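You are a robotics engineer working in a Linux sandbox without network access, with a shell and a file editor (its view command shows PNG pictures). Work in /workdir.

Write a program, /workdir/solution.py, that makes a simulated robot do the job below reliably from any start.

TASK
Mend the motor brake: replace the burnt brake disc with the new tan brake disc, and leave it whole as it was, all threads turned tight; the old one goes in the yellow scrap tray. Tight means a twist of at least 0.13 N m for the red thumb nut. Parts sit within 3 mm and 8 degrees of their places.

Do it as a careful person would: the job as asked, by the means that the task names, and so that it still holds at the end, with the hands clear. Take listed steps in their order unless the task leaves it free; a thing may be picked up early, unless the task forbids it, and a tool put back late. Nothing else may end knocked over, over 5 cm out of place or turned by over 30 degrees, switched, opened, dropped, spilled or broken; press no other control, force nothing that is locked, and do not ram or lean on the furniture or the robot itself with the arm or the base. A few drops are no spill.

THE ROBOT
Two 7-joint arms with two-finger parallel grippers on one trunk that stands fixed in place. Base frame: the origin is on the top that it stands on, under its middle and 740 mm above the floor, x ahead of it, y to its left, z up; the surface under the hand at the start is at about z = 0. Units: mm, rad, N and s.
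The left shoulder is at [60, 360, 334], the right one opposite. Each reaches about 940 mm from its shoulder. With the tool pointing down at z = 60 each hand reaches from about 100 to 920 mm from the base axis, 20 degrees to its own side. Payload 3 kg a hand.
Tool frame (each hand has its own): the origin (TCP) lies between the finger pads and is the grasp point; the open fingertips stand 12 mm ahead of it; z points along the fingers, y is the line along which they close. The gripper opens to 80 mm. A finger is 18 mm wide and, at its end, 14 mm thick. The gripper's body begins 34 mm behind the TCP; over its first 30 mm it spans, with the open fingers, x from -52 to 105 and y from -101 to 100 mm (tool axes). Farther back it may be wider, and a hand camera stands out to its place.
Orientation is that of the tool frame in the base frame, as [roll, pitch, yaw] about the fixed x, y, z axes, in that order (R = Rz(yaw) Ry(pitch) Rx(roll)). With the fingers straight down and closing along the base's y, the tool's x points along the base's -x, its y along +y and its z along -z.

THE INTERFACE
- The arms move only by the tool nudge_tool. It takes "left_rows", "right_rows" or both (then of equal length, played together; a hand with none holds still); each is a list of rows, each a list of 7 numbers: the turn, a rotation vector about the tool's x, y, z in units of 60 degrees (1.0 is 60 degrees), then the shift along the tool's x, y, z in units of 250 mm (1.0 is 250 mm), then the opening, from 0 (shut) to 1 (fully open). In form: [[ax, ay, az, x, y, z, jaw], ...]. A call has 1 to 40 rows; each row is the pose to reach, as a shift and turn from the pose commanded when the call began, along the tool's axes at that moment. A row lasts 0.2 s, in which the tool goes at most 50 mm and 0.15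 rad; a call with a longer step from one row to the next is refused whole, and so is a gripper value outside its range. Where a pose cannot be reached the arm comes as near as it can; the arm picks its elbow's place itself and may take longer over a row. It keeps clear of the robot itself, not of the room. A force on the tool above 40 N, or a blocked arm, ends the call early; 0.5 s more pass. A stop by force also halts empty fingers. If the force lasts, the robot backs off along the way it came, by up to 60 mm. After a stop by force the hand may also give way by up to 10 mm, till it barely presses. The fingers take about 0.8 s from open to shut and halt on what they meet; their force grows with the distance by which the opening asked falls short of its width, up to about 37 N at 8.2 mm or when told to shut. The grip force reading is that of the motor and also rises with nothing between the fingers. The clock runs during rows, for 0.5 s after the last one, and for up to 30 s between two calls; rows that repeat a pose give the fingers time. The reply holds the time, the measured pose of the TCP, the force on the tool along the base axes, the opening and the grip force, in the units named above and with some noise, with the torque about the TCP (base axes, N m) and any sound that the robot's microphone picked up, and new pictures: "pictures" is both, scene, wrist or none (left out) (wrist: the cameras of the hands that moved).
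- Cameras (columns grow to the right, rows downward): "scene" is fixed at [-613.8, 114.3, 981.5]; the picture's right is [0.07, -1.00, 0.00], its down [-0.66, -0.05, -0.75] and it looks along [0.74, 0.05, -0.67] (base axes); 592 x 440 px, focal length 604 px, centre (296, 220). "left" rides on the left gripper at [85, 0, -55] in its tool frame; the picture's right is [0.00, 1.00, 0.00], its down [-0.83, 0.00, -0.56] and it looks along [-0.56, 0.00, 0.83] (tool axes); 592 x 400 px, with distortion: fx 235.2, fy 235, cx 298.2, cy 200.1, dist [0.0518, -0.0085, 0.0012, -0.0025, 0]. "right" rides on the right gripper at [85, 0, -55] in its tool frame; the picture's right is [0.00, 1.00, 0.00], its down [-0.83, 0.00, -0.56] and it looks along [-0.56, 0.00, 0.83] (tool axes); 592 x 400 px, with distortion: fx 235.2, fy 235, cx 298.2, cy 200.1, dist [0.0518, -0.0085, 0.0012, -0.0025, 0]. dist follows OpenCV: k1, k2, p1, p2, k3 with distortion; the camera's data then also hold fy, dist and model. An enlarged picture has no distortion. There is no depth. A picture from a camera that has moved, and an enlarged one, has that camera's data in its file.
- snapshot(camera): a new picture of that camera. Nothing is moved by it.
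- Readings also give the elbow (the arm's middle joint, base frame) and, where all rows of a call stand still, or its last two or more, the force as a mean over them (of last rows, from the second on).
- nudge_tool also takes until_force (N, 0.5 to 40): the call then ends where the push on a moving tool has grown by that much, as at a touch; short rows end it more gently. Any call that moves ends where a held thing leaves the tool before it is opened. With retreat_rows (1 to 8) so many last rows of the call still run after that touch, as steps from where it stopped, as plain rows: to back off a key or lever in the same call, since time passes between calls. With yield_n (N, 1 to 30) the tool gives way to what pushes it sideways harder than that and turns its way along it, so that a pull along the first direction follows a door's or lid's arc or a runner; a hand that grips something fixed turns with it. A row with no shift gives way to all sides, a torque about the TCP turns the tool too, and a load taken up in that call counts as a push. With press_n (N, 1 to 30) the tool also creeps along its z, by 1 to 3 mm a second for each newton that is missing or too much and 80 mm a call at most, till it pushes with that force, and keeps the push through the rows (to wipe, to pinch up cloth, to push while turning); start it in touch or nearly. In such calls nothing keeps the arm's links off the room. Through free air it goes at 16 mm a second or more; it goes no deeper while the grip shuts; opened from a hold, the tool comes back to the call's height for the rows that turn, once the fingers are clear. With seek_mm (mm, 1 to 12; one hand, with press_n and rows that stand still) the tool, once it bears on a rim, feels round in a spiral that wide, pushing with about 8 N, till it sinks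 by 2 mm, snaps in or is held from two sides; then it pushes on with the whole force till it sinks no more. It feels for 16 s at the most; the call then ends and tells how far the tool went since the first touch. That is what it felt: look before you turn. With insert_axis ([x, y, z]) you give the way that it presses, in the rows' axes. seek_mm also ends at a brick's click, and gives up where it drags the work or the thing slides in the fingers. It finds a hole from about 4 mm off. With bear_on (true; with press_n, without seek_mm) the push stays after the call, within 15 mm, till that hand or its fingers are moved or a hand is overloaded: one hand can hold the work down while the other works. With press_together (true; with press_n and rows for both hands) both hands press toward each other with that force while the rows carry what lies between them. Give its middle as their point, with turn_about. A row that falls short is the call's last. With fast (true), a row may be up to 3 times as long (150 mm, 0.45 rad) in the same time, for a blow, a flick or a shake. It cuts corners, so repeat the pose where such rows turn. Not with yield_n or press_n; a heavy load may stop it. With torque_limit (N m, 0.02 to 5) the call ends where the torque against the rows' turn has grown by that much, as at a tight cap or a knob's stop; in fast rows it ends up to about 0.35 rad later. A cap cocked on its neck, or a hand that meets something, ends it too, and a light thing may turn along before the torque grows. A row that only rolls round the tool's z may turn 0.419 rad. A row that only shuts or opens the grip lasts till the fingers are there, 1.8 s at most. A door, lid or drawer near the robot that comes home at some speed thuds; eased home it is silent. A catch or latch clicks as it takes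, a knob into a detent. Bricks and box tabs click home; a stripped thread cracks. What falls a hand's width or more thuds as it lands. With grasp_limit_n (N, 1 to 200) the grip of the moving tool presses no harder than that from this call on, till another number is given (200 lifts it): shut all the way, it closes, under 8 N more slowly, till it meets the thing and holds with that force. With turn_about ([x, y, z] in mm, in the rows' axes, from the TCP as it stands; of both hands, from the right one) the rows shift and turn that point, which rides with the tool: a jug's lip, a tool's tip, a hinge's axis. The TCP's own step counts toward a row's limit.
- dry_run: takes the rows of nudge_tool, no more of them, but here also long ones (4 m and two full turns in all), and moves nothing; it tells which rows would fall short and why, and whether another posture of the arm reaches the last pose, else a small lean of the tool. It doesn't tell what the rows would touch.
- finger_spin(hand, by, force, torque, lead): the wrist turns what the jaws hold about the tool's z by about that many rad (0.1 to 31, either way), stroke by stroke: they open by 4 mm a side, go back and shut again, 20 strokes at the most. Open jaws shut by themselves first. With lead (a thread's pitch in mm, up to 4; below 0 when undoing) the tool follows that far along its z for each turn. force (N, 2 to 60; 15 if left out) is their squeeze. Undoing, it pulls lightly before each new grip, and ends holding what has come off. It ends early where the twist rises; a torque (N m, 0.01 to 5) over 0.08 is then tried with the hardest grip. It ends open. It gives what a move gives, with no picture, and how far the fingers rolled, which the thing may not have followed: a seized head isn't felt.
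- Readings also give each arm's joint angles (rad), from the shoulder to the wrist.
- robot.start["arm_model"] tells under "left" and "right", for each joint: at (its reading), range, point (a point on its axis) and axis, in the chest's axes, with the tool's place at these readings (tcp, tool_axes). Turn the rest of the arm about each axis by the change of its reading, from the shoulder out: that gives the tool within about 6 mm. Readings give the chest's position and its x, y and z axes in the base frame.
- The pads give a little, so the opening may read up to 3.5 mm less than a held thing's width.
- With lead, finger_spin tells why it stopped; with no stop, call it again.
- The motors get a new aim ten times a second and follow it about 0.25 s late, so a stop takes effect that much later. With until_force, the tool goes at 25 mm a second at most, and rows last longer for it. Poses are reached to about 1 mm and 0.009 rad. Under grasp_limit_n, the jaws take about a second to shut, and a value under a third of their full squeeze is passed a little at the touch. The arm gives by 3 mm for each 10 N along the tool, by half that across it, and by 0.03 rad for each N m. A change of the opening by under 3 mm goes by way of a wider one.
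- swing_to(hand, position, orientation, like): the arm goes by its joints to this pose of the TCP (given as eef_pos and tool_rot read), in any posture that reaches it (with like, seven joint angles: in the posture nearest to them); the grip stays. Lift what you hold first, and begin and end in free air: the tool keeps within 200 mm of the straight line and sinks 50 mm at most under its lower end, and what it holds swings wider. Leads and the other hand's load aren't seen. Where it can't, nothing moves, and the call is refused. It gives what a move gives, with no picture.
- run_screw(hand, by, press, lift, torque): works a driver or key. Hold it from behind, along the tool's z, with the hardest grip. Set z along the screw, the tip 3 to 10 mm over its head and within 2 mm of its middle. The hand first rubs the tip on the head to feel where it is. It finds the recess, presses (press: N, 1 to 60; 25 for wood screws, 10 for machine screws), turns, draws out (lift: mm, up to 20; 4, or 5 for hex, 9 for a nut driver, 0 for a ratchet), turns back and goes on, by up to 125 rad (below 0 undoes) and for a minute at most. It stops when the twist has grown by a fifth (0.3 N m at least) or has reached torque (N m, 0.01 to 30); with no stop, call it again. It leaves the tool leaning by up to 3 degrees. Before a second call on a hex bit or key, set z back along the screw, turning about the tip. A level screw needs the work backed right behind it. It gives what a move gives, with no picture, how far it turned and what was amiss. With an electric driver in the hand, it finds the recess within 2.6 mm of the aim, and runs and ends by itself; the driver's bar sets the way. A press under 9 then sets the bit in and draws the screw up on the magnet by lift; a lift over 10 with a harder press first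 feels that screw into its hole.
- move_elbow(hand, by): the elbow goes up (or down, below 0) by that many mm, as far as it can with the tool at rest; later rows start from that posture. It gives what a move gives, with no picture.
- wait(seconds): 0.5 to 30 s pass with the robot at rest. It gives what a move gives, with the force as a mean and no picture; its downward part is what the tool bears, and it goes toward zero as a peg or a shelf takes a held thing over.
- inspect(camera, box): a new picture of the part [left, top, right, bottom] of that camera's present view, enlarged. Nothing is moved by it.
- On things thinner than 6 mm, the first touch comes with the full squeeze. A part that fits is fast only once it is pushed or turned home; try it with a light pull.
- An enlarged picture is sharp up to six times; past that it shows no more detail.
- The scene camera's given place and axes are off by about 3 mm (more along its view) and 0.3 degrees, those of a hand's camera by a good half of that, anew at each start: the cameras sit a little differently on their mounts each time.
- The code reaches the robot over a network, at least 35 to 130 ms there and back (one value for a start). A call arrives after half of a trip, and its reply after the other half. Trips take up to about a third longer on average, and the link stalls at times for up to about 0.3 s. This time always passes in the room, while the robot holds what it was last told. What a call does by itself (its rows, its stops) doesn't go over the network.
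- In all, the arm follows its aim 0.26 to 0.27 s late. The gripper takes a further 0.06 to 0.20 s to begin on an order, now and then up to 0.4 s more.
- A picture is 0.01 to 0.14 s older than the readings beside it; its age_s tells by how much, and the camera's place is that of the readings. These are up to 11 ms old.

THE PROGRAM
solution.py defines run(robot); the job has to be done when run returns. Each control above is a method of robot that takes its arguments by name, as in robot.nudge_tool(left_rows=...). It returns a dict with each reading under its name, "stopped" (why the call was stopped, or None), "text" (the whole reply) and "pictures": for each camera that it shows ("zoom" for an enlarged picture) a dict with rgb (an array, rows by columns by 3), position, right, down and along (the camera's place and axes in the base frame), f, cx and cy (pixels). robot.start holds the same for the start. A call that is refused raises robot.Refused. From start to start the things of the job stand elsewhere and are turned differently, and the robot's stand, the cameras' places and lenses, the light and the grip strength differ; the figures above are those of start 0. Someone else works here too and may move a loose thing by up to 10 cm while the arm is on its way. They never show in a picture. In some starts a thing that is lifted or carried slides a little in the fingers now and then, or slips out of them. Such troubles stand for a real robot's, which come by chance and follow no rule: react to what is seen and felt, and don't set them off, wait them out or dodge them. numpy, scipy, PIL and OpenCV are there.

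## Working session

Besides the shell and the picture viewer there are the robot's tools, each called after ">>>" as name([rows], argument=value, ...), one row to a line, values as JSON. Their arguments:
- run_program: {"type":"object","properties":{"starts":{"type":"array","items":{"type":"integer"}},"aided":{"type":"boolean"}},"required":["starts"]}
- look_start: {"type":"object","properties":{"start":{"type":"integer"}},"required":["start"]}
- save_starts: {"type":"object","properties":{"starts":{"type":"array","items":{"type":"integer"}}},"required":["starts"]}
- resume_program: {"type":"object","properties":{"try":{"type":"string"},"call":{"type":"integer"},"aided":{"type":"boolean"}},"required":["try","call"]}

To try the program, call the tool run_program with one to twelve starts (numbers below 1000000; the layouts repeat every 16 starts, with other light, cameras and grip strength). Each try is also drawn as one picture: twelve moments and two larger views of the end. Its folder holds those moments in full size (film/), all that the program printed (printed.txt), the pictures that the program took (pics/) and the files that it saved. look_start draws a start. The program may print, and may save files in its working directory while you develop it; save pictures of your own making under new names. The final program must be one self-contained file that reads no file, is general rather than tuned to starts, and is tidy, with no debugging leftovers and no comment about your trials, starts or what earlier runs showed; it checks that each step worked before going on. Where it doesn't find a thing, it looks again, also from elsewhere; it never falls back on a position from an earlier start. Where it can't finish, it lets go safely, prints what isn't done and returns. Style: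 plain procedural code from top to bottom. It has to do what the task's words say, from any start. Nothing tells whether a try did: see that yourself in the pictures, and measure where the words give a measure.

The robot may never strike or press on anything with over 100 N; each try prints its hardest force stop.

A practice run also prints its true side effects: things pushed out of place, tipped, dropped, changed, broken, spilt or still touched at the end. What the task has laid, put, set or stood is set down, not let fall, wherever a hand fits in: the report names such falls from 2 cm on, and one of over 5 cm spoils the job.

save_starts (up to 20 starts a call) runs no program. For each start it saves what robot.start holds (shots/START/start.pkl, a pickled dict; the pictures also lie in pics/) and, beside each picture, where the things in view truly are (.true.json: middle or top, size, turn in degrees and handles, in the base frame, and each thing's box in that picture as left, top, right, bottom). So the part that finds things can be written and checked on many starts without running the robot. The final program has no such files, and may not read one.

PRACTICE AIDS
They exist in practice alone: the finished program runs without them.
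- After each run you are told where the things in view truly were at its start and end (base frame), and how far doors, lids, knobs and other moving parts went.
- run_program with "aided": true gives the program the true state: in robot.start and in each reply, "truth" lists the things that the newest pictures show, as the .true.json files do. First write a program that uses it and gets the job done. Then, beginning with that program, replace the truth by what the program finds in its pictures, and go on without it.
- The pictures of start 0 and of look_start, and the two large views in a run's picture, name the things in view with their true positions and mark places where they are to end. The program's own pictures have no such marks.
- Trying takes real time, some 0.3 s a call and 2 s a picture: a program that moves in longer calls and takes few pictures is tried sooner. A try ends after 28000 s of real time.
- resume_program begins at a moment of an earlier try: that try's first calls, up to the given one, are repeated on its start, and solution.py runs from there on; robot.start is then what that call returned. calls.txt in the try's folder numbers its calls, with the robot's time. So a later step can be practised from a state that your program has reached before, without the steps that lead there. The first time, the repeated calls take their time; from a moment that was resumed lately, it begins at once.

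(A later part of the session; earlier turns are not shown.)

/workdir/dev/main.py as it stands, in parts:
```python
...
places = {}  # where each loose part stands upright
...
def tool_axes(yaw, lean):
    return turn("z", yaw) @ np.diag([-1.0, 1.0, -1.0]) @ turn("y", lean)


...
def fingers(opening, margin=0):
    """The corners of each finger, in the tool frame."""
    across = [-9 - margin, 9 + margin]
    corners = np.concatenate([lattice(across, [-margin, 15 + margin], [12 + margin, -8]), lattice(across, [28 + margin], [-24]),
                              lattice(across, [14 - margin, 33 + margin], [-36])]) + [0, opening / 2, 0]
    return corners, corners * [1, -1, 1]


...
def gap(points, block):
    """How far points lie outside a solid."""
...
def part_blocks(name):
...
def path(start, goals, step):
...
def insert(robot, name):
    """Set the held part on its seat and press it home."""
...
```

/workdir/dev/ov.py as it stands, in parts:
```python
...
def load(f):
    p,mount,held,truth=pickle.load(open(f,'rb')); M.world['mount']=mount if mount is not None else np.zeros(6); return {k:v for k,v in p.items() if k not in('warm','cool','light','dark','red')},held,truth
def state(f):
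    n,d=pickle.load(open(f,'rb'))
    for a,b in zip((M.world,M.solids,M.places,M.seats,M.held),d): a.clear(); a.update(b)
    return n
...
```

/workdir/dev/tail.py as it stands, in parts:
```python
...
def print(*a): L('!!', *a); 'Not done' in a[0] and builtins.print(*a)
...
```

```bash
cd /workdir; python3 dev/ov.py 3 runs/034_start44/pic_0164.pkl runs/034_start44/pic_0167.pkl runs/034_start44/pic_0172.pkl runs/034_start44/pic_0187.pkl runs/034_start44/pic_0194.pkl runs/034_start44/pic_0145.pkl; cat > /tmp/t.py <<'E'
import sys; sys.path.insert(0,'/workdir/dev')
from ov import *
state('runs/034_start44/state_5.pkl')
print(M.seats); print({k:v for k,v in M.places.items()})
for z in (17.67,37.7,64,77):
  pose=np.array([307.7,126.61,z,-0.3,0.2])
  for k,bl in {**M.solids,**{n:M.part_blocks(n) for n in M.places}}.items():
    body=np.concatenate([*M.fingers(32),M.GRIPPER]); P=pose[:3]+body@M.tool_axes(*pose[3:]).T
    for b in bl:
      g=M.gap(P,b)
      if g.min()<25: print(z,k,b[1],b[2],g.min().round(1),body[g.argmin()],P[g.argmin()])
E
python3 /tmp/t.py
```

```text
{'cover': array([223.16, 117.68,  72.  ,   0.  ]), 'wheel': array([223.16, 117.68, 108.  ,  -0.79]), 'plate': array([223.16, 117.68,  86.  ,  -0.79]), 'burnt disc': array([223.16, 117.68,  78.  ,  -0.79]), 'nut 1': array([257.68,  82.9 ,  91.  ,   0.  ]), 'nut 2': array([236.03, 164.96,  91.  ,   0.  ]), 'nut 3': array([175.79, 105.18,  91.  ,   0.  ])}
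{'disc': array([  5., 175.,   0.,   0.]), 'cover': array([ 402.28, -155.15,    0.  ,   -0.18]), 'plate': array([223.16, 117.68,  86.  ,  -0.79]), 'burnt disc': array([223.16, 117.68,  78.  ,  -0.79]), 'nut 1': array([257.68,  82.9 ,  91.  ,   0.  ]), 'nut 2': array([236.03, 164.96,  91.  ,   0.  ]), 'nut 3': array([175.79, 105.18,  91.  ,   0.  ]), 'wheel': array([286.22, -19.12,   0.  ,  -0.26])}
17.67 leaflet 14 275 -2.7 [-53. -17. -45.] [360.84  92.38  51.24]
17.67 brake 82 12 -4.3 [  9. -16.  12.] [292.27 114.64   7.7 ]
17.67 brake 68 78 -6.9 [ 27. -30. -47.] [282.47 103.01  69.1 ]
17.67 brake 10 122 11.1 [ 95. -13. -50.] [224.4  138.77  85.55]
17.67 brake 6 87 16.0 [ 23.  -60.6 -47. ] [277.18  72.62  68.3 ]
17.67 brake 4 105 18.0 [ 23.  -60.6 -47. ] [277.18  72.62  68.3 ]
17.67 brake 6 87 -1.5 [ 95.  13. -50.] [232.08 163.61  85.55]
17.67 brake 4 105 0.2 [ 95.  13. -50.] [232.08 163.61  85.55]
17.67 plate 23.0 103.0 -1.9 [ 95. -13. -50.] [224.4  138.77  85.55]
17.67 plate 14 91.0 -5.5 [ 95. -13. -50.] [224.4  138.77  85.55]
17.67 plate 14 91.0 10.6 [ 27. -40. -47.] [279.52  93.46  69.1 ]
17.67 plate 14 91.0 -5.5 [ 95.     4.33 -50.  ] [229.52 155.33  85.55]
17.67 burnt disc 12.5 97.0 8.6 [ 95. -13. -50.] [224.4  138.77  85.55]
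17.67 burnt disc 28 86.0 -0.5 [ 95. -13. -50.] [224.4  138.77  85.55]
17.67 nut 1 9.5 105.0 12.5 [ 23.  -60.6 -47. ] [277.18  72.62  68.3 ]
17.67 nut 1 10 105.0 12.0 [ 23.  -60.6 -47. ] [277.18  72.62  68.3 ]
17.67 nut 2 9.5 105.0 -5.3 [ 95.  13. -50.] [232.08 163.61  85.55]
17.67 nut 2 10 105.0 -5.8 [ 95.  13. -50.] [232.08 163.61  85.55]
37.7 leaflet 14 275 7.1 [-53. -17. -45.] [360.84  92.38  71.27]
37.7 brake 82 12 12.2 [ -9. -16.  12.] [309.12 109.42  24.15]
37.7 brake 68 78 -2.0 [ 20.  -40.4 -35. ] [283.68  91.75  75.98]
37.7 brake 10 122 11.1 [ 95. -13. -50.] [224.4  138.77 105.58]
37.7 brake 6 87 16.0 [ 23.  -60.6 -47. ] [277.18  72.62  88.33]
37.7 brake 4 105 18.0 [ 23.  -60.6 -47. ] [277.18  72.62  88.33]
37.7 brake 6 87 18.6 [ 95.    -4.33 -50.  ] [226.96 147.05 105.58]
37.7 brake 4 105 0.6 [ 95.  13. -50.] [232.08 163.61 105.58]
37.7 plate 23.0 103.0 2.6 [ 95. -13. -50.] [224.4  138.77 105.58]
37.7 plate 14 91.0 14.6 [ 95. -13. -50.] [224.4  138.77 105.58]
37.7 plate 14 91.0 10.6 [ 27. -40. -47.] [279.52  93.46  89.13]
37.7 plate 14 91.0 13.7 [ 23.  -60.6 -47. ] [277.18  72.62  88.33]
37.7 burnt disc 12.5 97.0 8.6 [ 95. -13. -50.] [224.4  138.77 105.58]
37.7 burnt disc 28 86.0 19.6 [ 95. -13. -50.] [224.4  138.77 105.58]
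37.7 nut 1 9.5 105.0 12.5 [ 23.  -60.6 -47. ] [277.18  72.62  88.33]
37.7 nut 1 10 105.0 12.0 [ 23.  -60.6 -47. ] [277.18  72.62  88.33]
37.7 nut 2 9.5 105.0 0.6 [ 95.  13. -50.] [232.08 163.61 105.58]
37.7 nut 2 10 105.0 0.6 [ 95.  13. -50.] [232.08 163.61 105.58]
64 leaflet 14 275 19.7 [-23.  -90.9 -47. ] [311.29  30.35 105.49]
64 brake 68 78 -1.0 [  9. -31.  12.] [287.83 100.31  54.03]
64 brake 10 122 11.1 [ 95. -13. -50.] [224.4  138.77 131.88]
64 brake 6 87 16.6 [ 20.  -60.6 -35. ] [277.71  72.45 102.28]
64 brake 4 105 18.0 [ 23.  -60.6 -47. ] [277.18  72.62 114.63]
64 plate 14 91.0 11.9 [ 20.  -50.5 -35. ] [280.69  82.1  102.28]
64 plate 14 91.0 14.2 [ 20.  -60.6 -35. ] [277.71  72.45 102.28]
64 nut 1 9.5 105.0 12.5 [ 23.  -60.6 -47. ] [277.18  72.62 114.63]
64 nut 1 10 105.0 12.0 [ 23.  -60.6 -47. ] [277.18  72.62 114.63]
77 leaflet 14 275 24.7 [-20.  -90.9 -35. ] [306.21  31.92 107.33]
77 brake 68 78 -1.0 [  9. -31.  12.] [287.83 100.31  67.03]
77 brake 10 122 22.9 [ 95. -13. -50.] [224.4  138.77 144.88]
77 brake 4 105 18.6 [ 20.  -60.6 -35. ] [277.71  72.45 115.28]
77 plate 14 91.0 20.5 [  9. -31.  12.] [287.83 100.31  67.03]
77 plate 14 91.0 23.9 [ 10.  -60.6 -35. ] [287.07  69.56 113.29]
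77 nut 1 9.5 105.0 13.1 [ 20.  -60.6 -35. ] [277.71  72.45 115.28]
77 nut 1 10 105.0 12.6 [ 20.  -60.6 -35. ] [277.71  72.45 115.28]
```

View /workdir/pics/m.png

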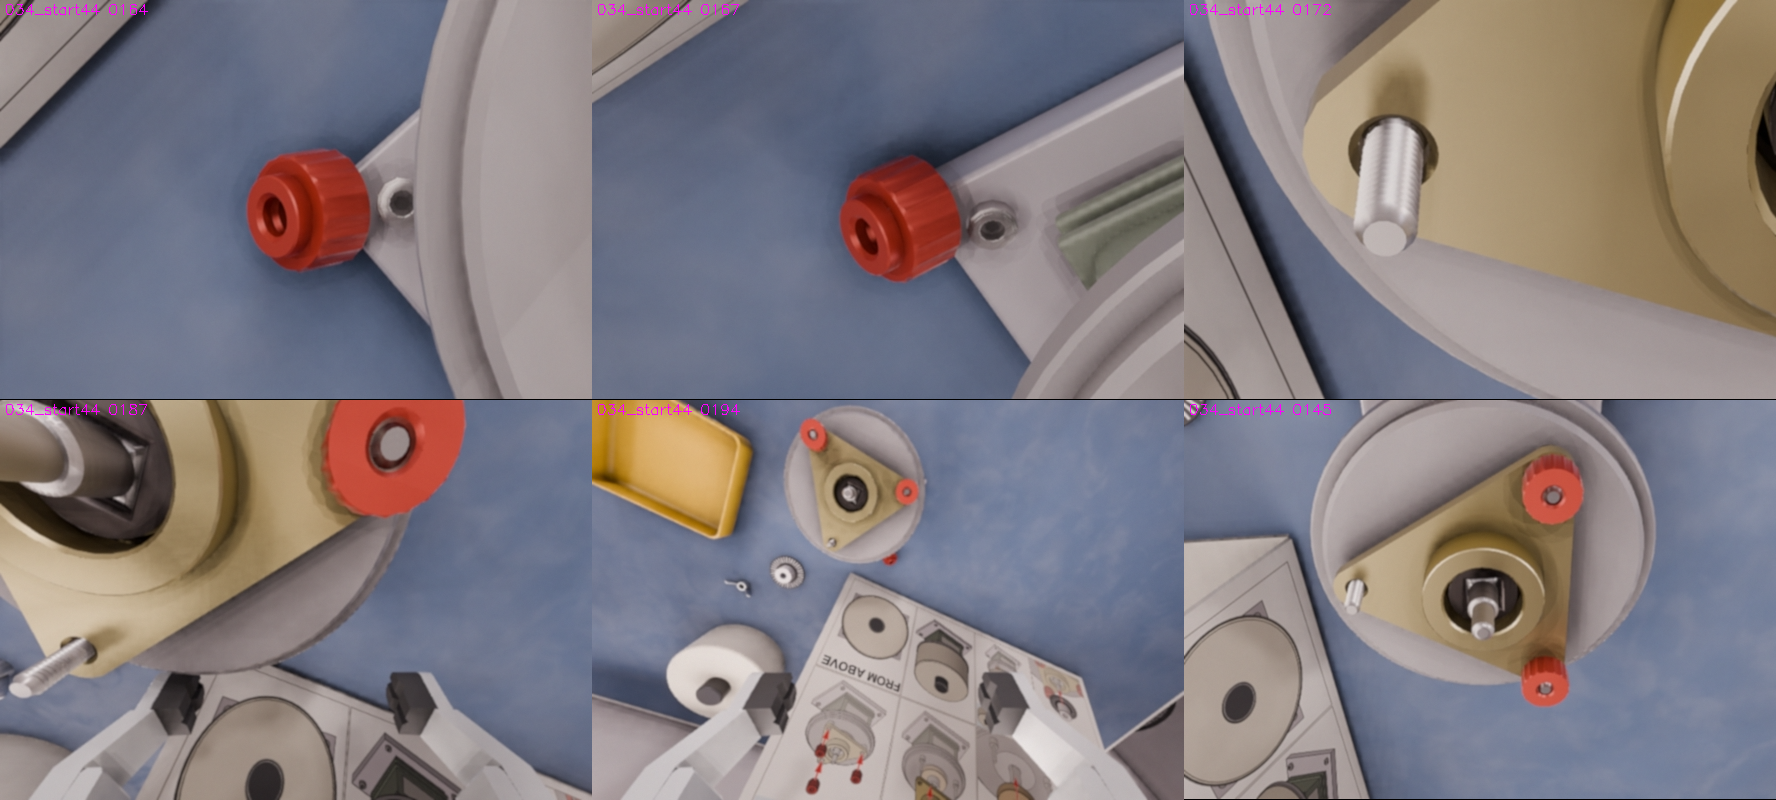

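```bash
cd /workdir; awk '$1>=224 && $1<=350' runs/034_start58/log.txt | grep -v "^ *[0-9]* *[0-9.]* dry" | cut -c1-250; for s in 40 46 63; do echo == $s; grep -A12 "EXAM nut.*), \(8\|9\|17\)[0-9]) true" runs/034_start$s/log.txt | grep -E "EXAM|grasp|HELD|lower" | cut -c1-230 | head -14; done
```

```text
 224 439.4 EXAM nut [104. 62. 7.] 25 3 -> (([102.5, 60.9, 6.7]), 179) true [([102.0, 62.0, 7.0], 180)] 4s
 239 450.8 approach (([101.9 , 59.2 , 15.64, 1.2 , -0.3 ]), 'q', ([ 2. , 0.3, -0.6, 2.7, -0.7, -0.2, 0.9]), '')
 241 455.5 grasp ('nut 3', ([-1.01, -0. , 3.45]), (2.85), 19.0, 38.2, [-0.2, -0.8, 0.8])
 246 462.0 approach (([357.85, -26.9 , 20.01, 1.71, 0.6 ]), 'q', ([ 1.2, 0.5, -0.3, 2.2, -0.3, 0.9, -0.5]), ('HELD', 'nut 3', ([-0.1, 0.3, -0.3]), 128, 19.0))
 248 463.8 > 15 {'until_force': 3} stopped in row 7 touch was asked; the commanded pose now lie [359.1, -25.9, 19.6] F [0.2, 0.0, 1.4] T 0.01 [] w 19.0
 248 465.9 lower (True_, (-0.4067718452531537))
 253 471.5 approach (([370.16, 28.58, 170.56, 1.38, 0.4 ]), 'q', ([ 1.2, 0.3, -0.2, 2.1, -0.1, 1.1, -0.4]), '')
 257 474.7 approach (([358.38, -72.6 , 173.97, 1.55, -0.2 ]), 'q', ([ 1.1, -0.2, -0.4, 2.8, 0.2, 0.4, -1. ]), '')
 262 479.8 approach (([316.11, -41.78, 173.97, 0.33, -0.2 ]), 'q', ([ 0.7, -0.2, 0.2, 2.8, -0.2, 0.3, 0.8]), '')
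 263 479.8 EXAM nut [359. -27. 7.] 25 3 -> (([361.2, -40. , 7. ]), 179) true [([361.0, -39.0, 7.0], 180)] 4s
 268 491.2 elbow [0.8, -145.2, 570.6] -> [54.0, -166.2, 596.1] tcp [ 0.5 0.1 -0.3]
 268 492.7 approach (([358.67, -38.59, 16.67, -0.5 , -0.5 ]), 'q', ([ 2. , 0.5, -1. , 2.6, -0.4, 0.3, 1.9]), '')
 270 497.5 grasp ('nut 3', ([-2.45, 0. , 2.95]), (2.63), 18.6, 38.5, [-0.5, 0.0, 0.7])
 273 499.9 elbow [19.5, -206.3, 617.5] -> [117.6, -273.6, 642.5] tcp [-0.1 0.1 -0.2]
 278 510.0 approach (([358.14, -28.33, 19. , 1.97, 0.6 ]), 'q', ([ 1.3, 0.5, -0.3, 2.3, -0.5, 0.8, -0.6]), ('HELD', 'nut 3', ([-0.1, -0.7, -0.3]), 117, 18.6))
 280 511.8 > 15 {'until_force': 3} stopped in row 8 touch was asked; the commanded pose now lie [357.2, -29.3, 18.8] F [0.3, -0.1, 0.5] T 0.01 [] w 18.6
 280 514.0 lower (True_, (-0.19814264170042506))
 285 519.6 approach (([367.91, 26.61, 170.56, 1.38, 0.4 ]), 'q', ([ 1.3, 0.3, -0.3, 2.1, -0.1, 1.1, -0.4]), '')
 288 522.1 approach (([356.23, -74.58, 173.97, 1.55, -0.2 ]), 'q', ([ 1.2, -0.2, -0.4, 2.8, 0.2, 0.4, -1. ]), '')
 293 527.0 approach (([313.93, -43.79, 173.97, 0.33, -0.2 ]), 'q', ([ 0.8, -0.2, 0. , 2.8, -0.3, 0.4, 0.8]), '')
 294 527.0 EXAM nut [357. -29. 7.] 25 3 -> (([357.3, -31.7, 10.6]), 90) true [([357.0, -30.0, 10.0], 90)] 6s
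 299 538.0 approach (([356.96, -30.54, 16.51, 1.88, 0.2 ]), 'q', ([ 0.9, 0.3, -0.1, 2.5, -0.3, 0.5, -0.7]), '')
 301 542.8 grasp ('nut 3', ([-7.2 , 0. , 4.62]), (1.77), 18.2, 38.3, [0.2, -0.1, -0.2])
 303 545.5 approach (([359.33, -31.06, 17.09, 1.98, 0.6 ]), 'q', ([ 1.2, 0.4, -0.2, 2.3, -0.6, 0.8, -0.5]), ('HELD', 'nut 3', ([-0.5, 1.2, -0.2]), 68, 18.2))
 305 547.3 > 15 {'until_force': 3} stopped in row 8 touch was asked; the commanded pose now lie [358.3, -30.0, 15.6] F [0.0, 0.2, 0.4] T 0.03 [-167.0] w 18.2
 305 549.5 lower (True_, (-1.4939455033547073))
 310 554.9 approach (([367.62, 28.65, 170.56, 1.38, 0.4 ]), 'q', ([ 1.1, 0.3, -0.1, 2.1, -0.2, 1.1, -0.3]), '')
 314 558.1 approach (([356.25, -72.57, 173.97, 1.56, -0.2 ]), 'q', ([ 1. , -0.2, -0.2, 2.8, 0.3, 0.4, -1. ]), '')
 319 562.8 approach (([313.86, -41.92, 173.97, 0.33, -0.2 ]), 'q', ([ 0.6, -0.2, 0.3, 2.8, -0.2, 0.3, 0.7]), '')
 320 562.8 EXAM nut [357. -27. 7.] 25 3 -> (([359.6, -38.2, 9.9]), 90) true [([359.0, -37.0, 10.0], 90)] 4s
 325 573.0 approach (([358.94, -36.55, 16.01, 1.95, 0.3 ]), 'q', ([ 0.8, 0.3, 0.1, 2.5, -0.5, 0.6, -0.6]), '')
 327 578.0 grasp ('nut 3', ([-7. , 0. , 4.02]), (1.88), 18.7, 38.1, [-0.2, 0.5, 0.3])
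 329 580.5 approach (([359.4 , -31.21, 16.84, 1.98, 0.6 ]), 'q', ([ 0.9, 0.4, 0. , 2.3, -0.7, 0.9, -0.5]), ('HELD', 'nut 3', ([-0.6, 2.5, -0.6]), 73, 18.7))
 331 582.3 > 15 {'until_force': 3} stopped in row 8 touch was asked; the commanded pose now lie [360.2, -31.3, 16.5] F [0.5, -0.1, 0.4] T 0.02 [-159.0] w 18.7
 331 584.5 lower (True_, (-0.341848358942876))
 337 590.9 approach (([369.76, 27.47, 170.56, 1.38, 0.4 ]), 'q', ([ 0.9, 0.3, 0.1, 2.1, -0.2, 1.1, -0.3]), '')
 341 594.0 approach (([357.9 , -73.7 , 173.97, 1.55, -0.2 ]), 'q', ([ 0.8, -0.1, -0. , 2.8, 0.3, 0.4, -1.1]), '')
 346 598.9 approach (([315.65, -42.84, 173.97, 0.33, -0.2 ]), 'q', ([ 0.4, -0.2, 0.5, 2.8, -0.1, 0.3, 0.7]), '')
 347 598.9 EXAM nut [359. -28. 7.] 25 3 -> (([368.4, -33.4, 10.5]), 90) true [([368.0, -32.0, 10.0], 90)] 5s
== 40
 206 342.6 EXAM nut [494. 168. 7.] 25 3 -> (([493.6, 170.3, 7. ]), 178) true [([495.0, 170.0, 7.0], 180)] 3s
 213 356.4 grasp ('nut 2', ([-1.9 , 0. , 3.59]), (2.63), 18.4, 33.7, [0.0, -0.2, 0.2])
 217 361.4 approach (([367.46, 305. , 19.21, 0. , 0.6 ]), 'q', ([0.9, 1.3, 0.3, 0.8, 0.2, 1.4, 1. ]), ('HELD', 'nut 2', ([ 0.2, -0. , -1.1]), 117, 18.4))
 219 365.3 lower (True_, (0.8861315770127227))
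 266 396.5 EXAM nut [366. 306. 7.] 25 3 -> (([365. , 306.6, 10.5]), 94) true [([366.0, 306.0, 10.0], 90)] 4s
 271 408.5 grasp ('nut 2', ([-6.23, -0. , 6.34]), (1.65), 19.7, 34.2, [0.6, -0.2, 0.2])
 273 411.2 approach (([365.43, 304.99, 17.44, 0.01, 0.6 ]), 'q', ([ 1. , 1.3, -0. , 0.8, 0.5, 1.5, 0.9]), ('HELD', 'nut 2', ([ 0.9, -0.3, -0.7]), 57, 19.7))
 275 415.2 lower (True_, (-1.141999853918314))
== 46
 233 457.4 EXAM nut [222. 118. 98.] 66 3 -> (([267.9, 131.9, 87.2]), 92) true [([268.0, 131.0, 88.0], 90)] 4s
 240 472.5 grasp ('nut 3', ([ 2.28, -0. , 13.25]), (-0.6), 18.9, 47.1, [-0.9, -1.4, 0.0])
 249 485.8 approach (([349.64, 161.18, 17.18, 3.41, -0.22]), 'q', ([ 0.9, 0.6, 0.1, 1.9, 0.1, 0.8, -2.5]), ('HELD', 'nut 3', ([-0. , 0.3, 0.5]), 20, 18.9))
 251 489.8 lower (True_, (-1.584788247357702))
 271 510.8 EXAM nut [350. 162. 7.] 25 3 -> (([349.6, 163. , 6.7]), 2) true [([350.0, 162.0, 7.0], 0)] 4s
== 63
```

```bash
cd /workdir; for f in runs/*/log.txt; do awk -v f=$f '/CHAOS/{c=$1} /SLIP/{ if (c=="" || $1-c>6) {s=$0; p=1} } /LANDED/{ if(p){print f; print "   " s; print "   " $0; p=0} }' $f; done | cut -c1-210 | sed 's/runs.//; s/.log.txt//; s/[()]//g' | paste - - - | sed 's/  */ /g; s/\t/ /g; s/\.0\([],]\)/\1/g' | cut -c1-260; ls -d runs/* | wc -l; grep -l "===== 20" runs/*/log.txt | wc -l
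```

```text
026_start11  240 495.0 SLIP disc old from [163.6 -26.8 148.6 0.91 -0.01] at [163.8 -27.6 61.4 0.91 0. ]  242 495.7 LANDED disc old [[154, -21, 14], -141, 0]
027_start11  25 32.3 SLIP cover from [490.3 245.1 107.4 1.38 0.01] at [492.4 244.5 91.4 1.38 0.01]  27 32.3 LANDED cover [[491, 232, 39], -136, 0]
027_start11  166 312.0 SLIP nut 2 from [346.2 170.7 50.6 2.89 0. ] at [351.3 168.4 26.3 2.9 0.01]  168 312.0 LANDED nut 2 [[313, 6, 7], -115, 0, [347, 171, 7], -22, 0, [175, 104, 98], -135, 0]
027_start11  272 503.2 SLIP disc from [ 94.4 138.3 23.3 0.53 -0.12] at [178.3 64.3 141.9 0.6 -0.12]  274 503.2 LANDED disc [[94, 145, 10], 26, 0]
027_start4  26 28.4 SLIP cover from [294.4 187.9 145.1 1.34 -0.01] at [324. 127.3 228.7 1.33 -0.01]  28 28.4 LANDED cover [[294, 188, 113], -131, 0]
029_start16  260 494.7 SLIP disc from [348.7 -83. 20.8 2.24 -0. ] at [348.5 -75.1 169.5 2.24 -0. ]  262 494.7 LANDED disc [[352, -82, 10], -156, 0]
029_start17  25 28.7 SLIP cover from [222.2 113.5 144.5 1.41 0. ] at [265.7 58.9 227.2 1.36 -0. ]  27 28.7 LANDED cover [[215, 119, 114], -132, 4]
029_start23  186 404.1 SLIP nut 3 from [245.7 174.1 114.2 4.24 0. ] at [182.3 125.5 139.5 3.15 0.01]  188 404.1 LANDED nut 3 [[404, 97, 7], -86, 0, [403, 269, 7], 27, 0, [109, 88, 7], 18, 180]
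032_start12  251 473.7 SLIP nut 2 from [174.4 104.5 112. -0.34 -0.2 ] at [175.2 104.1 139.7 -0.33 -0.2 ]  253 473.7 LANDED nut 2 [[278, -6, 7], -180, 180, [-17, 786, -730], -164, 51, [175, 104, 98], -144, 0]
032_start12  279 535.6 SLIP nut 2 from [172.2 103. 103.4 3.42 0.5 ] at [172.3 103.4 148.2 3.41 0.5 ]  281 535.6 LANDED nut 2 [[278, -6, 7], -180, 180, [-17, 786, -730], -164, 51, [175, 104, 98], -125, 0]
032_start14  22 30.2 SLIP cover from [223.9 118.2 144.9 1.32 -0.01] at [329. 204.2 212.5 1.31 0. ]  24 30.2 LANDED cover [[442, 224, 40], 2, 180]
033_start38  390 773.7 SLIP nut 2 from [457.6 232.4 14.3 1.06 0.01] at [379.5 232.8 122.9 1.06 -0. ]  392 773.7 LANDED nut 2 [[328, 153, 98], 55, 0, [456, 232, 7], -131, 0, [358, 314, 7], 154, 0]
033_start47  201 456.0 SLIP plate from [222.5 117.4 104.8 2.64 0. ] at [277.2 184.2 158.4 2.22 0. ]  203 456.0 LANDED plate [[231, 108, 95], -134, 0]
034_start33  28 34.7 SLIP cover from [222.2 117.6 143.7 1.41 0. ] at [340. -36.2 212.6 1.27 -0.01]  30 34.7 LANDED cover [[368, -73, 40], -132, 176]
034_start35  245 494.1 SLIP burnt disc from [223.5 117.4 100.9 1.06 0.25] at [200.6 70.2 162.8 1.26 0.24]  247 494.1 LANDED burnt disc [[223, 117, 88], -135, 0]
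034_start35  286 542.6 SLIP burnt disc from [221.4 115.4 98.5 0.8 0. ] at [232.9 124.7 162.4 1.06 0. ]  288 542.6 LANDED burnt disc [[223, 117, 88], -135, 0]
034_start48  210 353.7 SLIP nut 2 from [436.8 87.6 114.7 2.97 0.53] at [435.5 87.5 81.1 2.96 0.53]  212 353.7 LANDED nut 2 [[321, 44, 7], -172, 0, [285, 67, 7], 67, 180, [246, 175, 98], -135, 0]
034_start51  1066 955.6 SLIP disc from [286.5 386.6 57.5 1.79 -0.06] at [286.1 386.7 52. 1.79 -0.06]  1068 955.6 LANDED disc [[291, 390, 10], 44, 0]
134
22
```

```bash
cd /workdir; grep -E "EXAM|!!|SLIP|LANDED" runs/034_start33/log.txt | cut -c1-200 | head -20; ls runs/034_start33/*.pkl | head -40 | xargs -n1 basename | tr '\n' ' '; echo; grep -E "EXAM|!!|SLIP|LANDED" runs/032_start14/log.txt | cut -c1-200 | head; ls runs/032_start14/*.pkl | head -30 | xargs -n1 basename | tr '\n' ' '; python3 - <<'E'
import pickle,glob
d=pickle.load(open(sorted(glob.glob('/workdir/shots/*/start.pkl'))[0],'rb'))
for s in('left','right'): print(s,d['arm_model'][s]['range'],d['arm_model'][s]['axis'],d['arm_model'][s]['point'])
E
```

```text
 28 34.7 SLIP cover from [222.2 117.6 143.7 1.41 0. ] at [340. -36.2 212.6 1.27 -0.01]
 30 34.7 LANDED cover [([368.0, -73.0, 40.0], -132.0, 176)]
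 30 34.7 !! take off the cover: the cover slipped out of the fingers
 50 56.0 EXAM cover [222. 118. 115.] 66 3 -> None true [] 1s
 79 83.5 EXAM cover [378. -96. 40.] 25 3 -> None true [([366.0, -72.0, 40.0], 180)] 1s
 79 83.5 !! take off the cover: the cover is nowhere to be seen
 101 105.4 EXAM cover [222. 118. 115.] 66 3 -> None true [] 1s
 130 133.1 EXAM cover [378. -95. 40.] 25 3 -> None true [([366.0, -72.0, 40.0], 180)] 1s
 130 133.1 !! take off the cover: the cover is nowhere to be seen
 152 155.1 EXAM cover [222. 118. 115.] 66 3 -> None true [] 1s
 180 181.7 EXAM cover [377. -97. 40.] 25 3 -> None true [([366.0, -72.0, 40.0], 180)] 1s
 180 181.7 !! take off the cover: the cover is nowhere to be seen
 202 203.2 EXAM cover [222. 118. 115.] 66 3 -> None true [] 1s
 230 229.9 EXAM cover [378. -95. 40.] 25 3 -> None true [([366.0, -72.0, 40.0], 180)] 1s
 230 229.9 !! take off the cover: the cover is nowhere to be seen
 232 232.7 !! Not done: take off the cover
exam_0050.pkl exam_0079.pkl exam_0101.pkl exam_0130.pkl exam_0152.pkl exam_0180.pkl exam_0202.pkl exam_0230.pkl pic_0000.pkl pic_0006.pkl pic_0009.pkl pic_0012.pkl pic_0015.pkl pic_0020.pkl pic_0024.pkl pic_0033.pkl pic_0038.pkl pic_0043.pkl pic_0050.pkl pic_0055.pkl pic_0058.pkl pic_0061.pkl pic_0064.pkl pic_0069.pkl pic_0073.pkl pic_0079.pkl pic_0082.pkl pic_0089.pkl pic_0094.pkl pic_0101.pkl pic_0106.pkl pic_0109.pkl pic_0112.pkl pic_0115.pkl pic_0120.pkl pic_0124.pkl pic_0130.pkl pic_0133.pkl pic_0140.pkl pic_0145.pkl 
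 22 30.2 SLIP cover from [223.9 118.2 144.9 1.32 -0.01] at [329. 204.2 212.5 1.31 0. ]
 24 30.2 LANDED cover [([442.0, 224.0, 40.0], 2.0, 180)]
 24 30.2 !! take off the cover: the cover slipped out of the fingers
 40 47.9 EXAM cover [224. 118. 115.] 66 3 -> None true [] 2s
 53 59.6 !! take off the cover: the cover is nowhere to be seen
 68 73.9 EXAM cover [224. 118. 115.] 66 3 -> None true [] 2s
 81 85.6 !! take off the cover: the cover is nowhere to be seen
 97 101.5 EXAM cover [224. 118. 115.] 66 3 -> None true [] 2s
 110 113.3 !! take off the cover: the cover is nowhere to be seen
 125 127.7 EXAM cover [224. 118. 115.] 66 3 -> None true [] 2s
exam_0040.pkl exam_0068.pkl exam_0097.pkl exam_0125.pkl pic_0000.pkl pic_0005.pkl pic_0008.pkl pic_0011.pkl pic_0014.pkl pic_0018.pkl pic_0027.pkl pic_0031.pkl pic_0035.pkl pic_0040.pkl pic_0044.pkl pic_0047.pkl pic_0050.pkl pic_0053.pkl pic_0056.pkl pic_0060.pkl pic_0064.pkl pic_0068.pkl pic_0072.pkl pic_0075.pkl pic_0078.pkl pic_0081.pkl pic_0084.pkl pic_0088.pkl pic_0092.pkl pic_0097.pkl left [[-2.86234, 2.86234], [-1.72788, 1.72788], [-2.86234, 2.86234], [0.10472, 3.03687], [-2.86234, 2.86234], [-0.57596, 3.12414], [-3.64774, 2.07694]] [[0.0, 0.0, -1.0], [-0.0116, 0.9999, 0.0], [0.8056, 0.0093, -0.5923], [-0.1347, 0.9766, -0.1678], [-0.9325, -0.0677, 0.3547], [-0.0724, 0.9974, 0.0], [0.0001, 0.0, 1.0]] [[60.0, 360.0, 0.0], [60.0, 360.0, 0.0], [-194.6, 357.0, 187.2], [-147.0, 374.8, 252.2], [238.7, 417.6, 191.9], [238.7, 417.6, 191.9], [326.5, 424.0, 84.9]]
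right [[-2.86234, 2.86234], [-1.72788, 1.72788], [-2.86234, 2.86234], [0.10472, 3.03687], [-2.86234, 2.86234], [-0.57596, 3.12414], [-3.64774, 2.07694]] [[0.0, 0.0, 1.0], [-0.5968, 0.8024, 0.0], [0.2588, 0.1925, 0.9466], [-0.6562, 0.7542, 0.026], [0.6887, 0.6126, -0.3878], [-0.6646, 0.7472, -0.0001], [0.0, -0.0001, -1.0]] [[60.0, -360.0, 0.0], [60.0, -360.0, 0.0], [141.8, -299.2, 299.1], [200.3, -247.4, 272.6], [490.2, 7.4, 199.7], [490.2, 7.4, 199.7], [555.9, 65.9, 92.7]]
```

```bash
cd /workdir; python3 dev/ov.py 3 runs/034_start33/pic_0033.pkl runs/034_start33/pic_0058.pkl runs/034_start33/pic_0069.pkl runs/034_start33/pic_0073.pkl runs/034_start33/pic_0079.pkl runs/032_start14/pic_0047.pkl
```

```text
(no output)
```

View /workdir/pics/m.png

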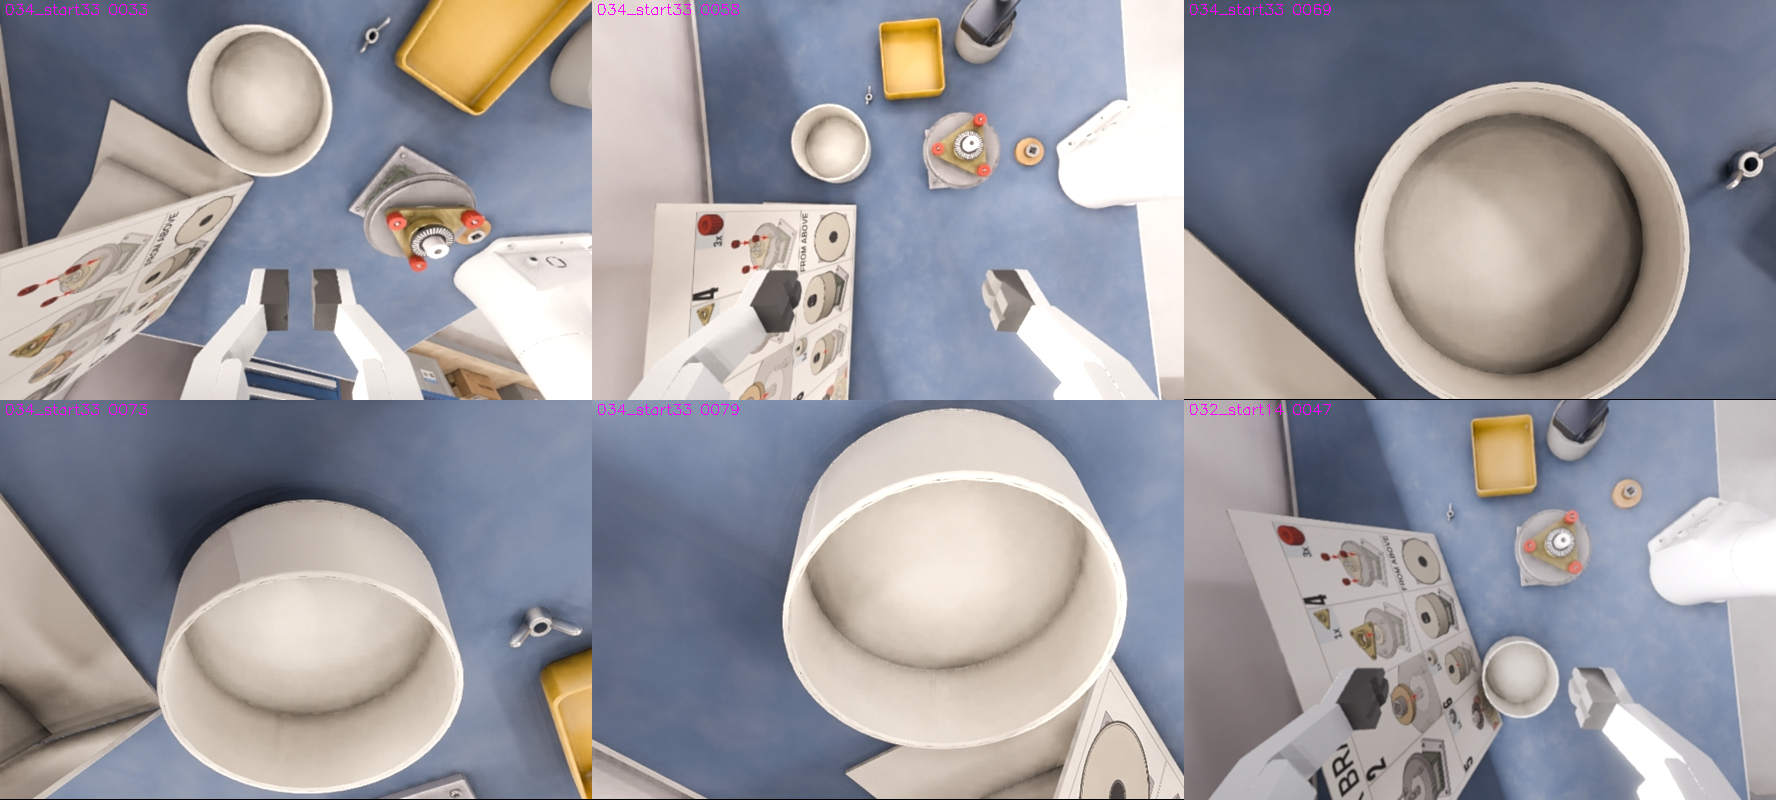

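```bash
cd /workdir; grep -E "=====|!!|SLIP|LANDED|CHAOS|lower|grasp" runs/034_start35/log.txt | cut -c1-170 | sed -n 1,70p; echo; grep " dry " runs/034_start35/log.txt | cut -c12-200 | sed -E 's/[0-9]+/N/g' | sort | uniq -c | sort -rn | head
```

```text
 0 0.0 ===== 0 make room real 0 wall 1000000000
 2 4.1 ===== 1 look the bench over real 4 wall 269
 16 15.1 ===== 2 take off the cover real 32 wall 269
 23 30.3 grasp ('cover', ([ 0.81, 0. , 72.1 ]), (-0.0), 33.3, 46.0, [1.3, -2.3, 3.3])
 28 38.9 lower (True_, (0.3972928586181439))
 30 40.9 ===== 3 measure the brake real 64 wall 269
 57 66.3 ===== 4 take off the code wheel real 97 wall 269
 63 77.0 grasp ('wheel', ([-0.47, 0. , 15.9 ]), (-0.0), 21.1, 46.5, [0.7, -1.2, -0.4])
 68 86.8 lower (True_, (-0.09916844935668756))
 70 88.8 ===== 5 take off nut 1 real 125 wall 269
 106 185.4 grasp ('nut 1', ([-0.91, 0. , 13.8 ]), (0.0), 18.6, 46.1, [-0.6, 0.5, 0.4])
 115 201.4 lower (True_, (0.4997825447130122))
 117 203.4 ===== 6 take off nut 2 real 301 wall 269
 152 299.5 grasp ('nut 2', ([ 0.3, 0. , 14.1]), (0.0), 18.7, 45.3, [0.0, 0.0, 0.7])
 157 314.0 lower (True_, (0.2996759143907184))
 159 316.0 ===== 7 take off nut 3 real 455 wall 269
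 195 413.4 grasp ('nut 3', ([ 0.08, 0. , 14.2 ]), (-0.0), 18.9, 46.2, [-0.5, 0.5, -1.1])
 206 439.6 lower (True_, (0.29905982870092984))
 208 441.6 ===== 8 take off the pressure plate real 627 wall 260
 215 452.7 grasp ('plate', ([-0.55, 0. , 17.9 ]), (0.0), 45.5, 45.5, [0.3, 0.5, -0.4])
 221 464.7 lower (True_, (0.20032851674172747))
 223 467.2 ===== 9 measure the shaft's square real 660 wall 250
 238 481.8 ===== 10 put the burnt disc in the tray real 677 wall 250
 243 491.3 grasp ('burnt disc', ([-4.04, 0. , 22.59]), (0.25), 25.3, 45.9, [-1.4, 1.2, 0.1])
 245 494.1 SLIP burnt disc from [223.5 117.4 100.9 1.06 0.25] at [200.6 70.2 162.8 1.26 0.24]
 247 494.1 LANDED burnt disc [([223.0, 117.0, 88.0], -135.0, 0)]
 247 494.1 !! put the burnt disc in the tray: the burnt disc slipped out of the fingers
 270 524.7 grasp ('burnt disc', ([-1.55, 0. , 21.59]), (0.07), 25.3, 46.1, [-0.5, -0.5, -0.3])
 286 542.6 SLIP burnt disc from [221.4 115.4 98.5 0.8 0. ] at [232.9 124.7 162.4 1.06 0. ]
 288 542.6 LANDED burnt disc [([223.0, 117.0, 88.0], -135.0, 0)]
 288 542.6 !! put the burnt disc in the tray: the burnt disc slipped out of the fingers
 312 574.7 grasp ('burnt disc', ([ 1.09, 0. , 21.42]), (0.0), 25.1, 46.0, [2.8, -0.7, -0.5])
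 323 589.8 !! put the burnt disc in the tray: row 1 steps farther than a row can; nothing moved
 331 604.3 lower (True_, (-0.3227476014140187))
 705 769.0 !! put the burnt disc in the tray: the burnt disc is nowhere to be seen
 960 854.1 !! put the burnt disc in the tray: the burnt disc is nowhere to be seen
 962 866.0 !! Not done: put the burnt disc in the tray
 964 867.5 ===== end real 1502 wall 221

     76 dry row N, N, N (row N: the arm would meet the other arm; short by N.N mm and N.N rad; no 
     54 dry row N, N, N, N, N, N, N, N, N, N, N, N, N, N, N, N, N, N, N, N, N, N, N, N,
     38 dry row N, N, N, N, N, N, N, N, N, N, N, N, N, N, N, N, N, N, N, N, N, N, N, N, 
     32 dry row N (row N: the arm would meet the other arm; short by N.N mm and N.N rad; another pos
     25 dry row N, N (row N: the arm would meet the other arm; short by N.N mm and N.N rad; no clea
     22 dry row N (row N: the arm would meet the other arm; short by N.N mm and N.N rad; no clear po
     19 dry row N, N, N, N, N (row N: the arm would meet the other arm; short by N.N mm and N.N 
     18 dry row N, N, N, N, N, N, N, N, N, N, N, N, N, N, N, N, N, N, N, N, N, N, N, N
     16 dry row N, N, N, N, N, N, N, N, N, N, N, N, N, N, N, N, N, N, N, N, N, N, N, N 
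     16 dry row N, N, N, N, N, N, N, N, N, N, N, N, N, N, N, N, N, N, N, N, N, N (row N: 
```

```bash
cd /workdir; grep -B1 -E "lower" runs/034_start35/log.txt | grep ">" | cut -c1-160 | sed -E 's/stopped in row.*(\[[-0-9., ]+\]) F.*/\1/'; echo; awk '$1>=255 && $1<=345' runs/034_start45/log.txt | cut -c1-220 | awk '{k=$0; sub(/^ *[0-9]+ +[0-9.]+ /,"",k); gsub(/[0-9]+/,"N",k); if(k!=p) print; p=k}' | head -50
```

```text
 28 36.8 > 15 {'until_force': 3} [421.4, 286.7, 72.5]
 68 84.5 > 16 {'until_force': 3} [259.0, -30.2, 15.8]
 115 199.4 > 15 {'until_force': 3} [276.2, 251.5, 14.3]
 157 311.8 > 16 {'until_force': 3} [277.1, 314.1, 14.4]
 206 437.4 > 15 {'until_force': 3} [88.9, 134.4, 14.5]
 221 462.6 > 15 {'until_force': 3} [383.1, -173.3, 18.1]
 331 602.0 > 16 {'until_force': 3} [305.1, 376.7, 21.1]

 258 484.1 approach (([152.52, -0.58, 188.08, 0.66, -0.2 ]), 'q', ([ 0.8, -0.4, 0.7, 2.9, 0.3, 0.4, 0.5]), '')
 259 484.1 EXAM burnt [192. 31. 14.] 25 3 -> (([191.4, 31.6, 13.2]), 2) true [([192.0, 31.0, 14.0], 0)] 4s
 259 484.1 ===== 11 fit the new disc real 621 wall 245
 261 488.8 dry row 8, 9, 10, 11 (row 8: the arm would meet the robot's body; short by 4.0 mm and 0.0 rad; 
 262 488.8 dry row 18, 19, 20 (row 18: the arm would meet the robot's body; short by 34.0 mm and 0.0 rad; 
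 265 492.6 elbow [179.3, -155.3, 555.9] -> [134.6, -146.9, 572.2] tcp [1. 0.9 0.1]
 266 494.6 approach (([ 97. , 208.25, 21. , 1.15, 0. ]), 'q', ([ 1.1, 0.5, 0.4, 2.1, -0.4, 0.6, 0.6]), '')
 267 494.6 fit_outline [ 95.32 210.43 0. ] [0. 0. 0.] 1.0
 267 494.6 square_turn 3.682497
 268 497.1 !! fit the new disc: the hand met something over the disc
 272 501.5 dry row 12, 13, 14, 15, 16, 17, 18, 19, 20, 21, 22, 23, 24, 25, 26, 27, 28, 29, 30 (row 12: the
 282 515.4 elbow [223.9, -201.8, 566.4] -> [223.9, -201.8, 566.4] tcp [-0.3 -0.4 -0.2]
 285 518.1 elbow [290.2, -187.9, 496.8] -> [290.2, -187.9, 496.8] tcp [0. 0.1 0. ]
 285 519.0 approach (([ 45.18, 184.11, 182.05, 3.62, 0.4 ]), 'q', ([ 0.3, 1. , 1.5, 2.2, -1.5, 1.4, -1.1]), '')
 287 519.0 dry row 8, 9, 10, 11, 12, 13, 14, 15, 16, 17, 18, 19, 20 (row 8: the arm would meet the other a
 290 521.1 elbow [325.4, -246.5, 488.1] -> [195.9, -233.1, 602.7] tcp [-0.4 -0.1 -0.4]
 292 524.3 elbow [239.2, -256.5, 588.8] -> [173.8, -229.7, 612.4] tcp [-0.5 0.1 -0.4]
 295 530.3 approach (([145.6 , 203.98, 183.89, 3.01, -0.2 ]), 'q', ([ 0.6, 0.4, 0.8, 2.1, -0.1, 0.8, -1.6]), '')
 301 537.4 approach (([ 68.23, 167.58, 183.89, 1.01, -0.2 ]), 'q', ([ 0.6, 0.2, 0.9, 2.4, -0.5, 0.5, 1. ]), '')
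 302 537.4 EXAM disc [ 95. 210. 10.] 25 3 -> (([ 95.3, 210.5, 9.6]), 0) true [([96.0, 211.0, 10.0], 0)] 5s
 302 537.4 square_turn 4.5672374
 304 542.2 dry row 7, 8, 9, 10 (row 7: the arm would meet the robot's body; short by 7.0 mm and 0.052 rad;
 305 542.2 dry row 20, 21, 22 (row 20: the arm would meet the robot's body; short by 26.0 mm and 0.0 rad; 
 306 542.2 dry row 8, 9, 10, 11 (row 8: the arm would meet the robot's body; short by 6.0 mm and 0.035 rad
 307 542.2 dry row 21, 22, 23 (row 21: the arm would meet the robot's body; short by 24.0 mm and 0.0 rad; 
 308 542.2 dry row 9, 10, 11, 12 (row 9: the arm would meet the robot's body; short by 9.0 mm and 0.07 rad
 309 542.2 dry row 22, 23, 24 (row 22: the arm would meet the robot's body; short by 26.0 mm and 0.0 rad; 
 310 542.2 dry row 8, 9, 10, 11 (row 8: the arm would meet the robot's body; short by 6.0 mm and 0.052 rad
 311 542.2 dry row 21, 22, 23 (row 21: the arm would meet the robot's body; short by 25.0 mm and 0.0 rad; 
 312 542.2 dry row 9, 10, 11, 12 (row 9: the arm would meet the robot's body; short by 11.0 mm and 0.105 r
 313 542.2 dry row 22, 23, 24 (row 22: the arm would meet the robot's body; short by 26.0 mm and 0.0 rad; 
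 314 542.2 dry row 10, 11, 12, 13 (row 10: the arm would meet the robot's body; short by 12.0 mm and 0.122
 315 542.2 dry row 23, 24, 25 (row 23: the arm would meet the robot's body; short by 26.0 mm and 0.0 rad; 
 316 542.2 dry row 11, 12, 13, 14 (row 11: the arm would meet the robot's body; short by 11.0 mm and 0.122
 317 542.2 dry row 24, 25, 26 (row 24: the arm would meet the robot's body; short by 26.0 mm and 0.0 rad; 
 318 542.2 dry row 12, 13, 14, 15 (row 12: the arm would meet the robot's body; short by 4.0 mm and 0.052 
 319 542.2 dry row 25, 26, 27 (row 25: the arm would meet the robot's body; short by 22.0 mm and 0.0 rad; 
 320 542.2 dry row 11, 12, 13, 14 (row 11: the arm would meet the robot's body; short by 10.0 mm and 0.105
 321 542.2 dry row 24, 25, 26 (row 24: the arm would meet the robot's body; short by 26.0 mm and 0.0 rad; 
 322 542.2 dry row 13, 14, 15, 16 (row 13: the arm would meet the robot's body; short by 3.0 mm and 0.052 
 323 542.2 dry row 26, 27, 28 (row 26: the arm would meet the robot's body; short by 30.0 mm and 0.0 rad; 
 324 542.2 dry row 13, 14, 15, 16 (row 13: the arm would meet the robot's body; short by 8.0 mm and 0.122 
 325 542.2 dry row 26, 27, 28 (row 26: the arm would meet the robot's body; short by 36.0 mm and 0.0 rad; 
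 326 542.2 dry row 13, 14, 15, 16, 17 (row 13: the arm would meet the robot's body; short by 5.0 mm and 0.
 327 542.2 dry row 27, 28, 29 (row 27: the arm would meet the robot's body; short by 35.0 mm and 0.0 rad; 
 328 542.2 dry row 18, 19, 20, 21, 22, 23, 24, 25, 26, 27, 28, 29 (row 18: the arm would meet the other ar
 329 542.2 dry row 15, 16, 17, 18, 19, 20 (row 15: the arm would meet the other arm; short by 21.0 mm and 
 330 542.2 dry row 12 (row 12: the arm would meet the robot's body; short by 29.0 mm and 0.0 rad; no clear
 331 542.2 dry row 23, 24 (row 23: the arm would meet the robot's body; short by 27.0 mm and 0.0 rad; no c
 334 549.1 elbow [187.4, -190.7, 584.0] -> [138.6, -189.2, 600.5] tcp [ 0.1 -0.7 0.3]
```

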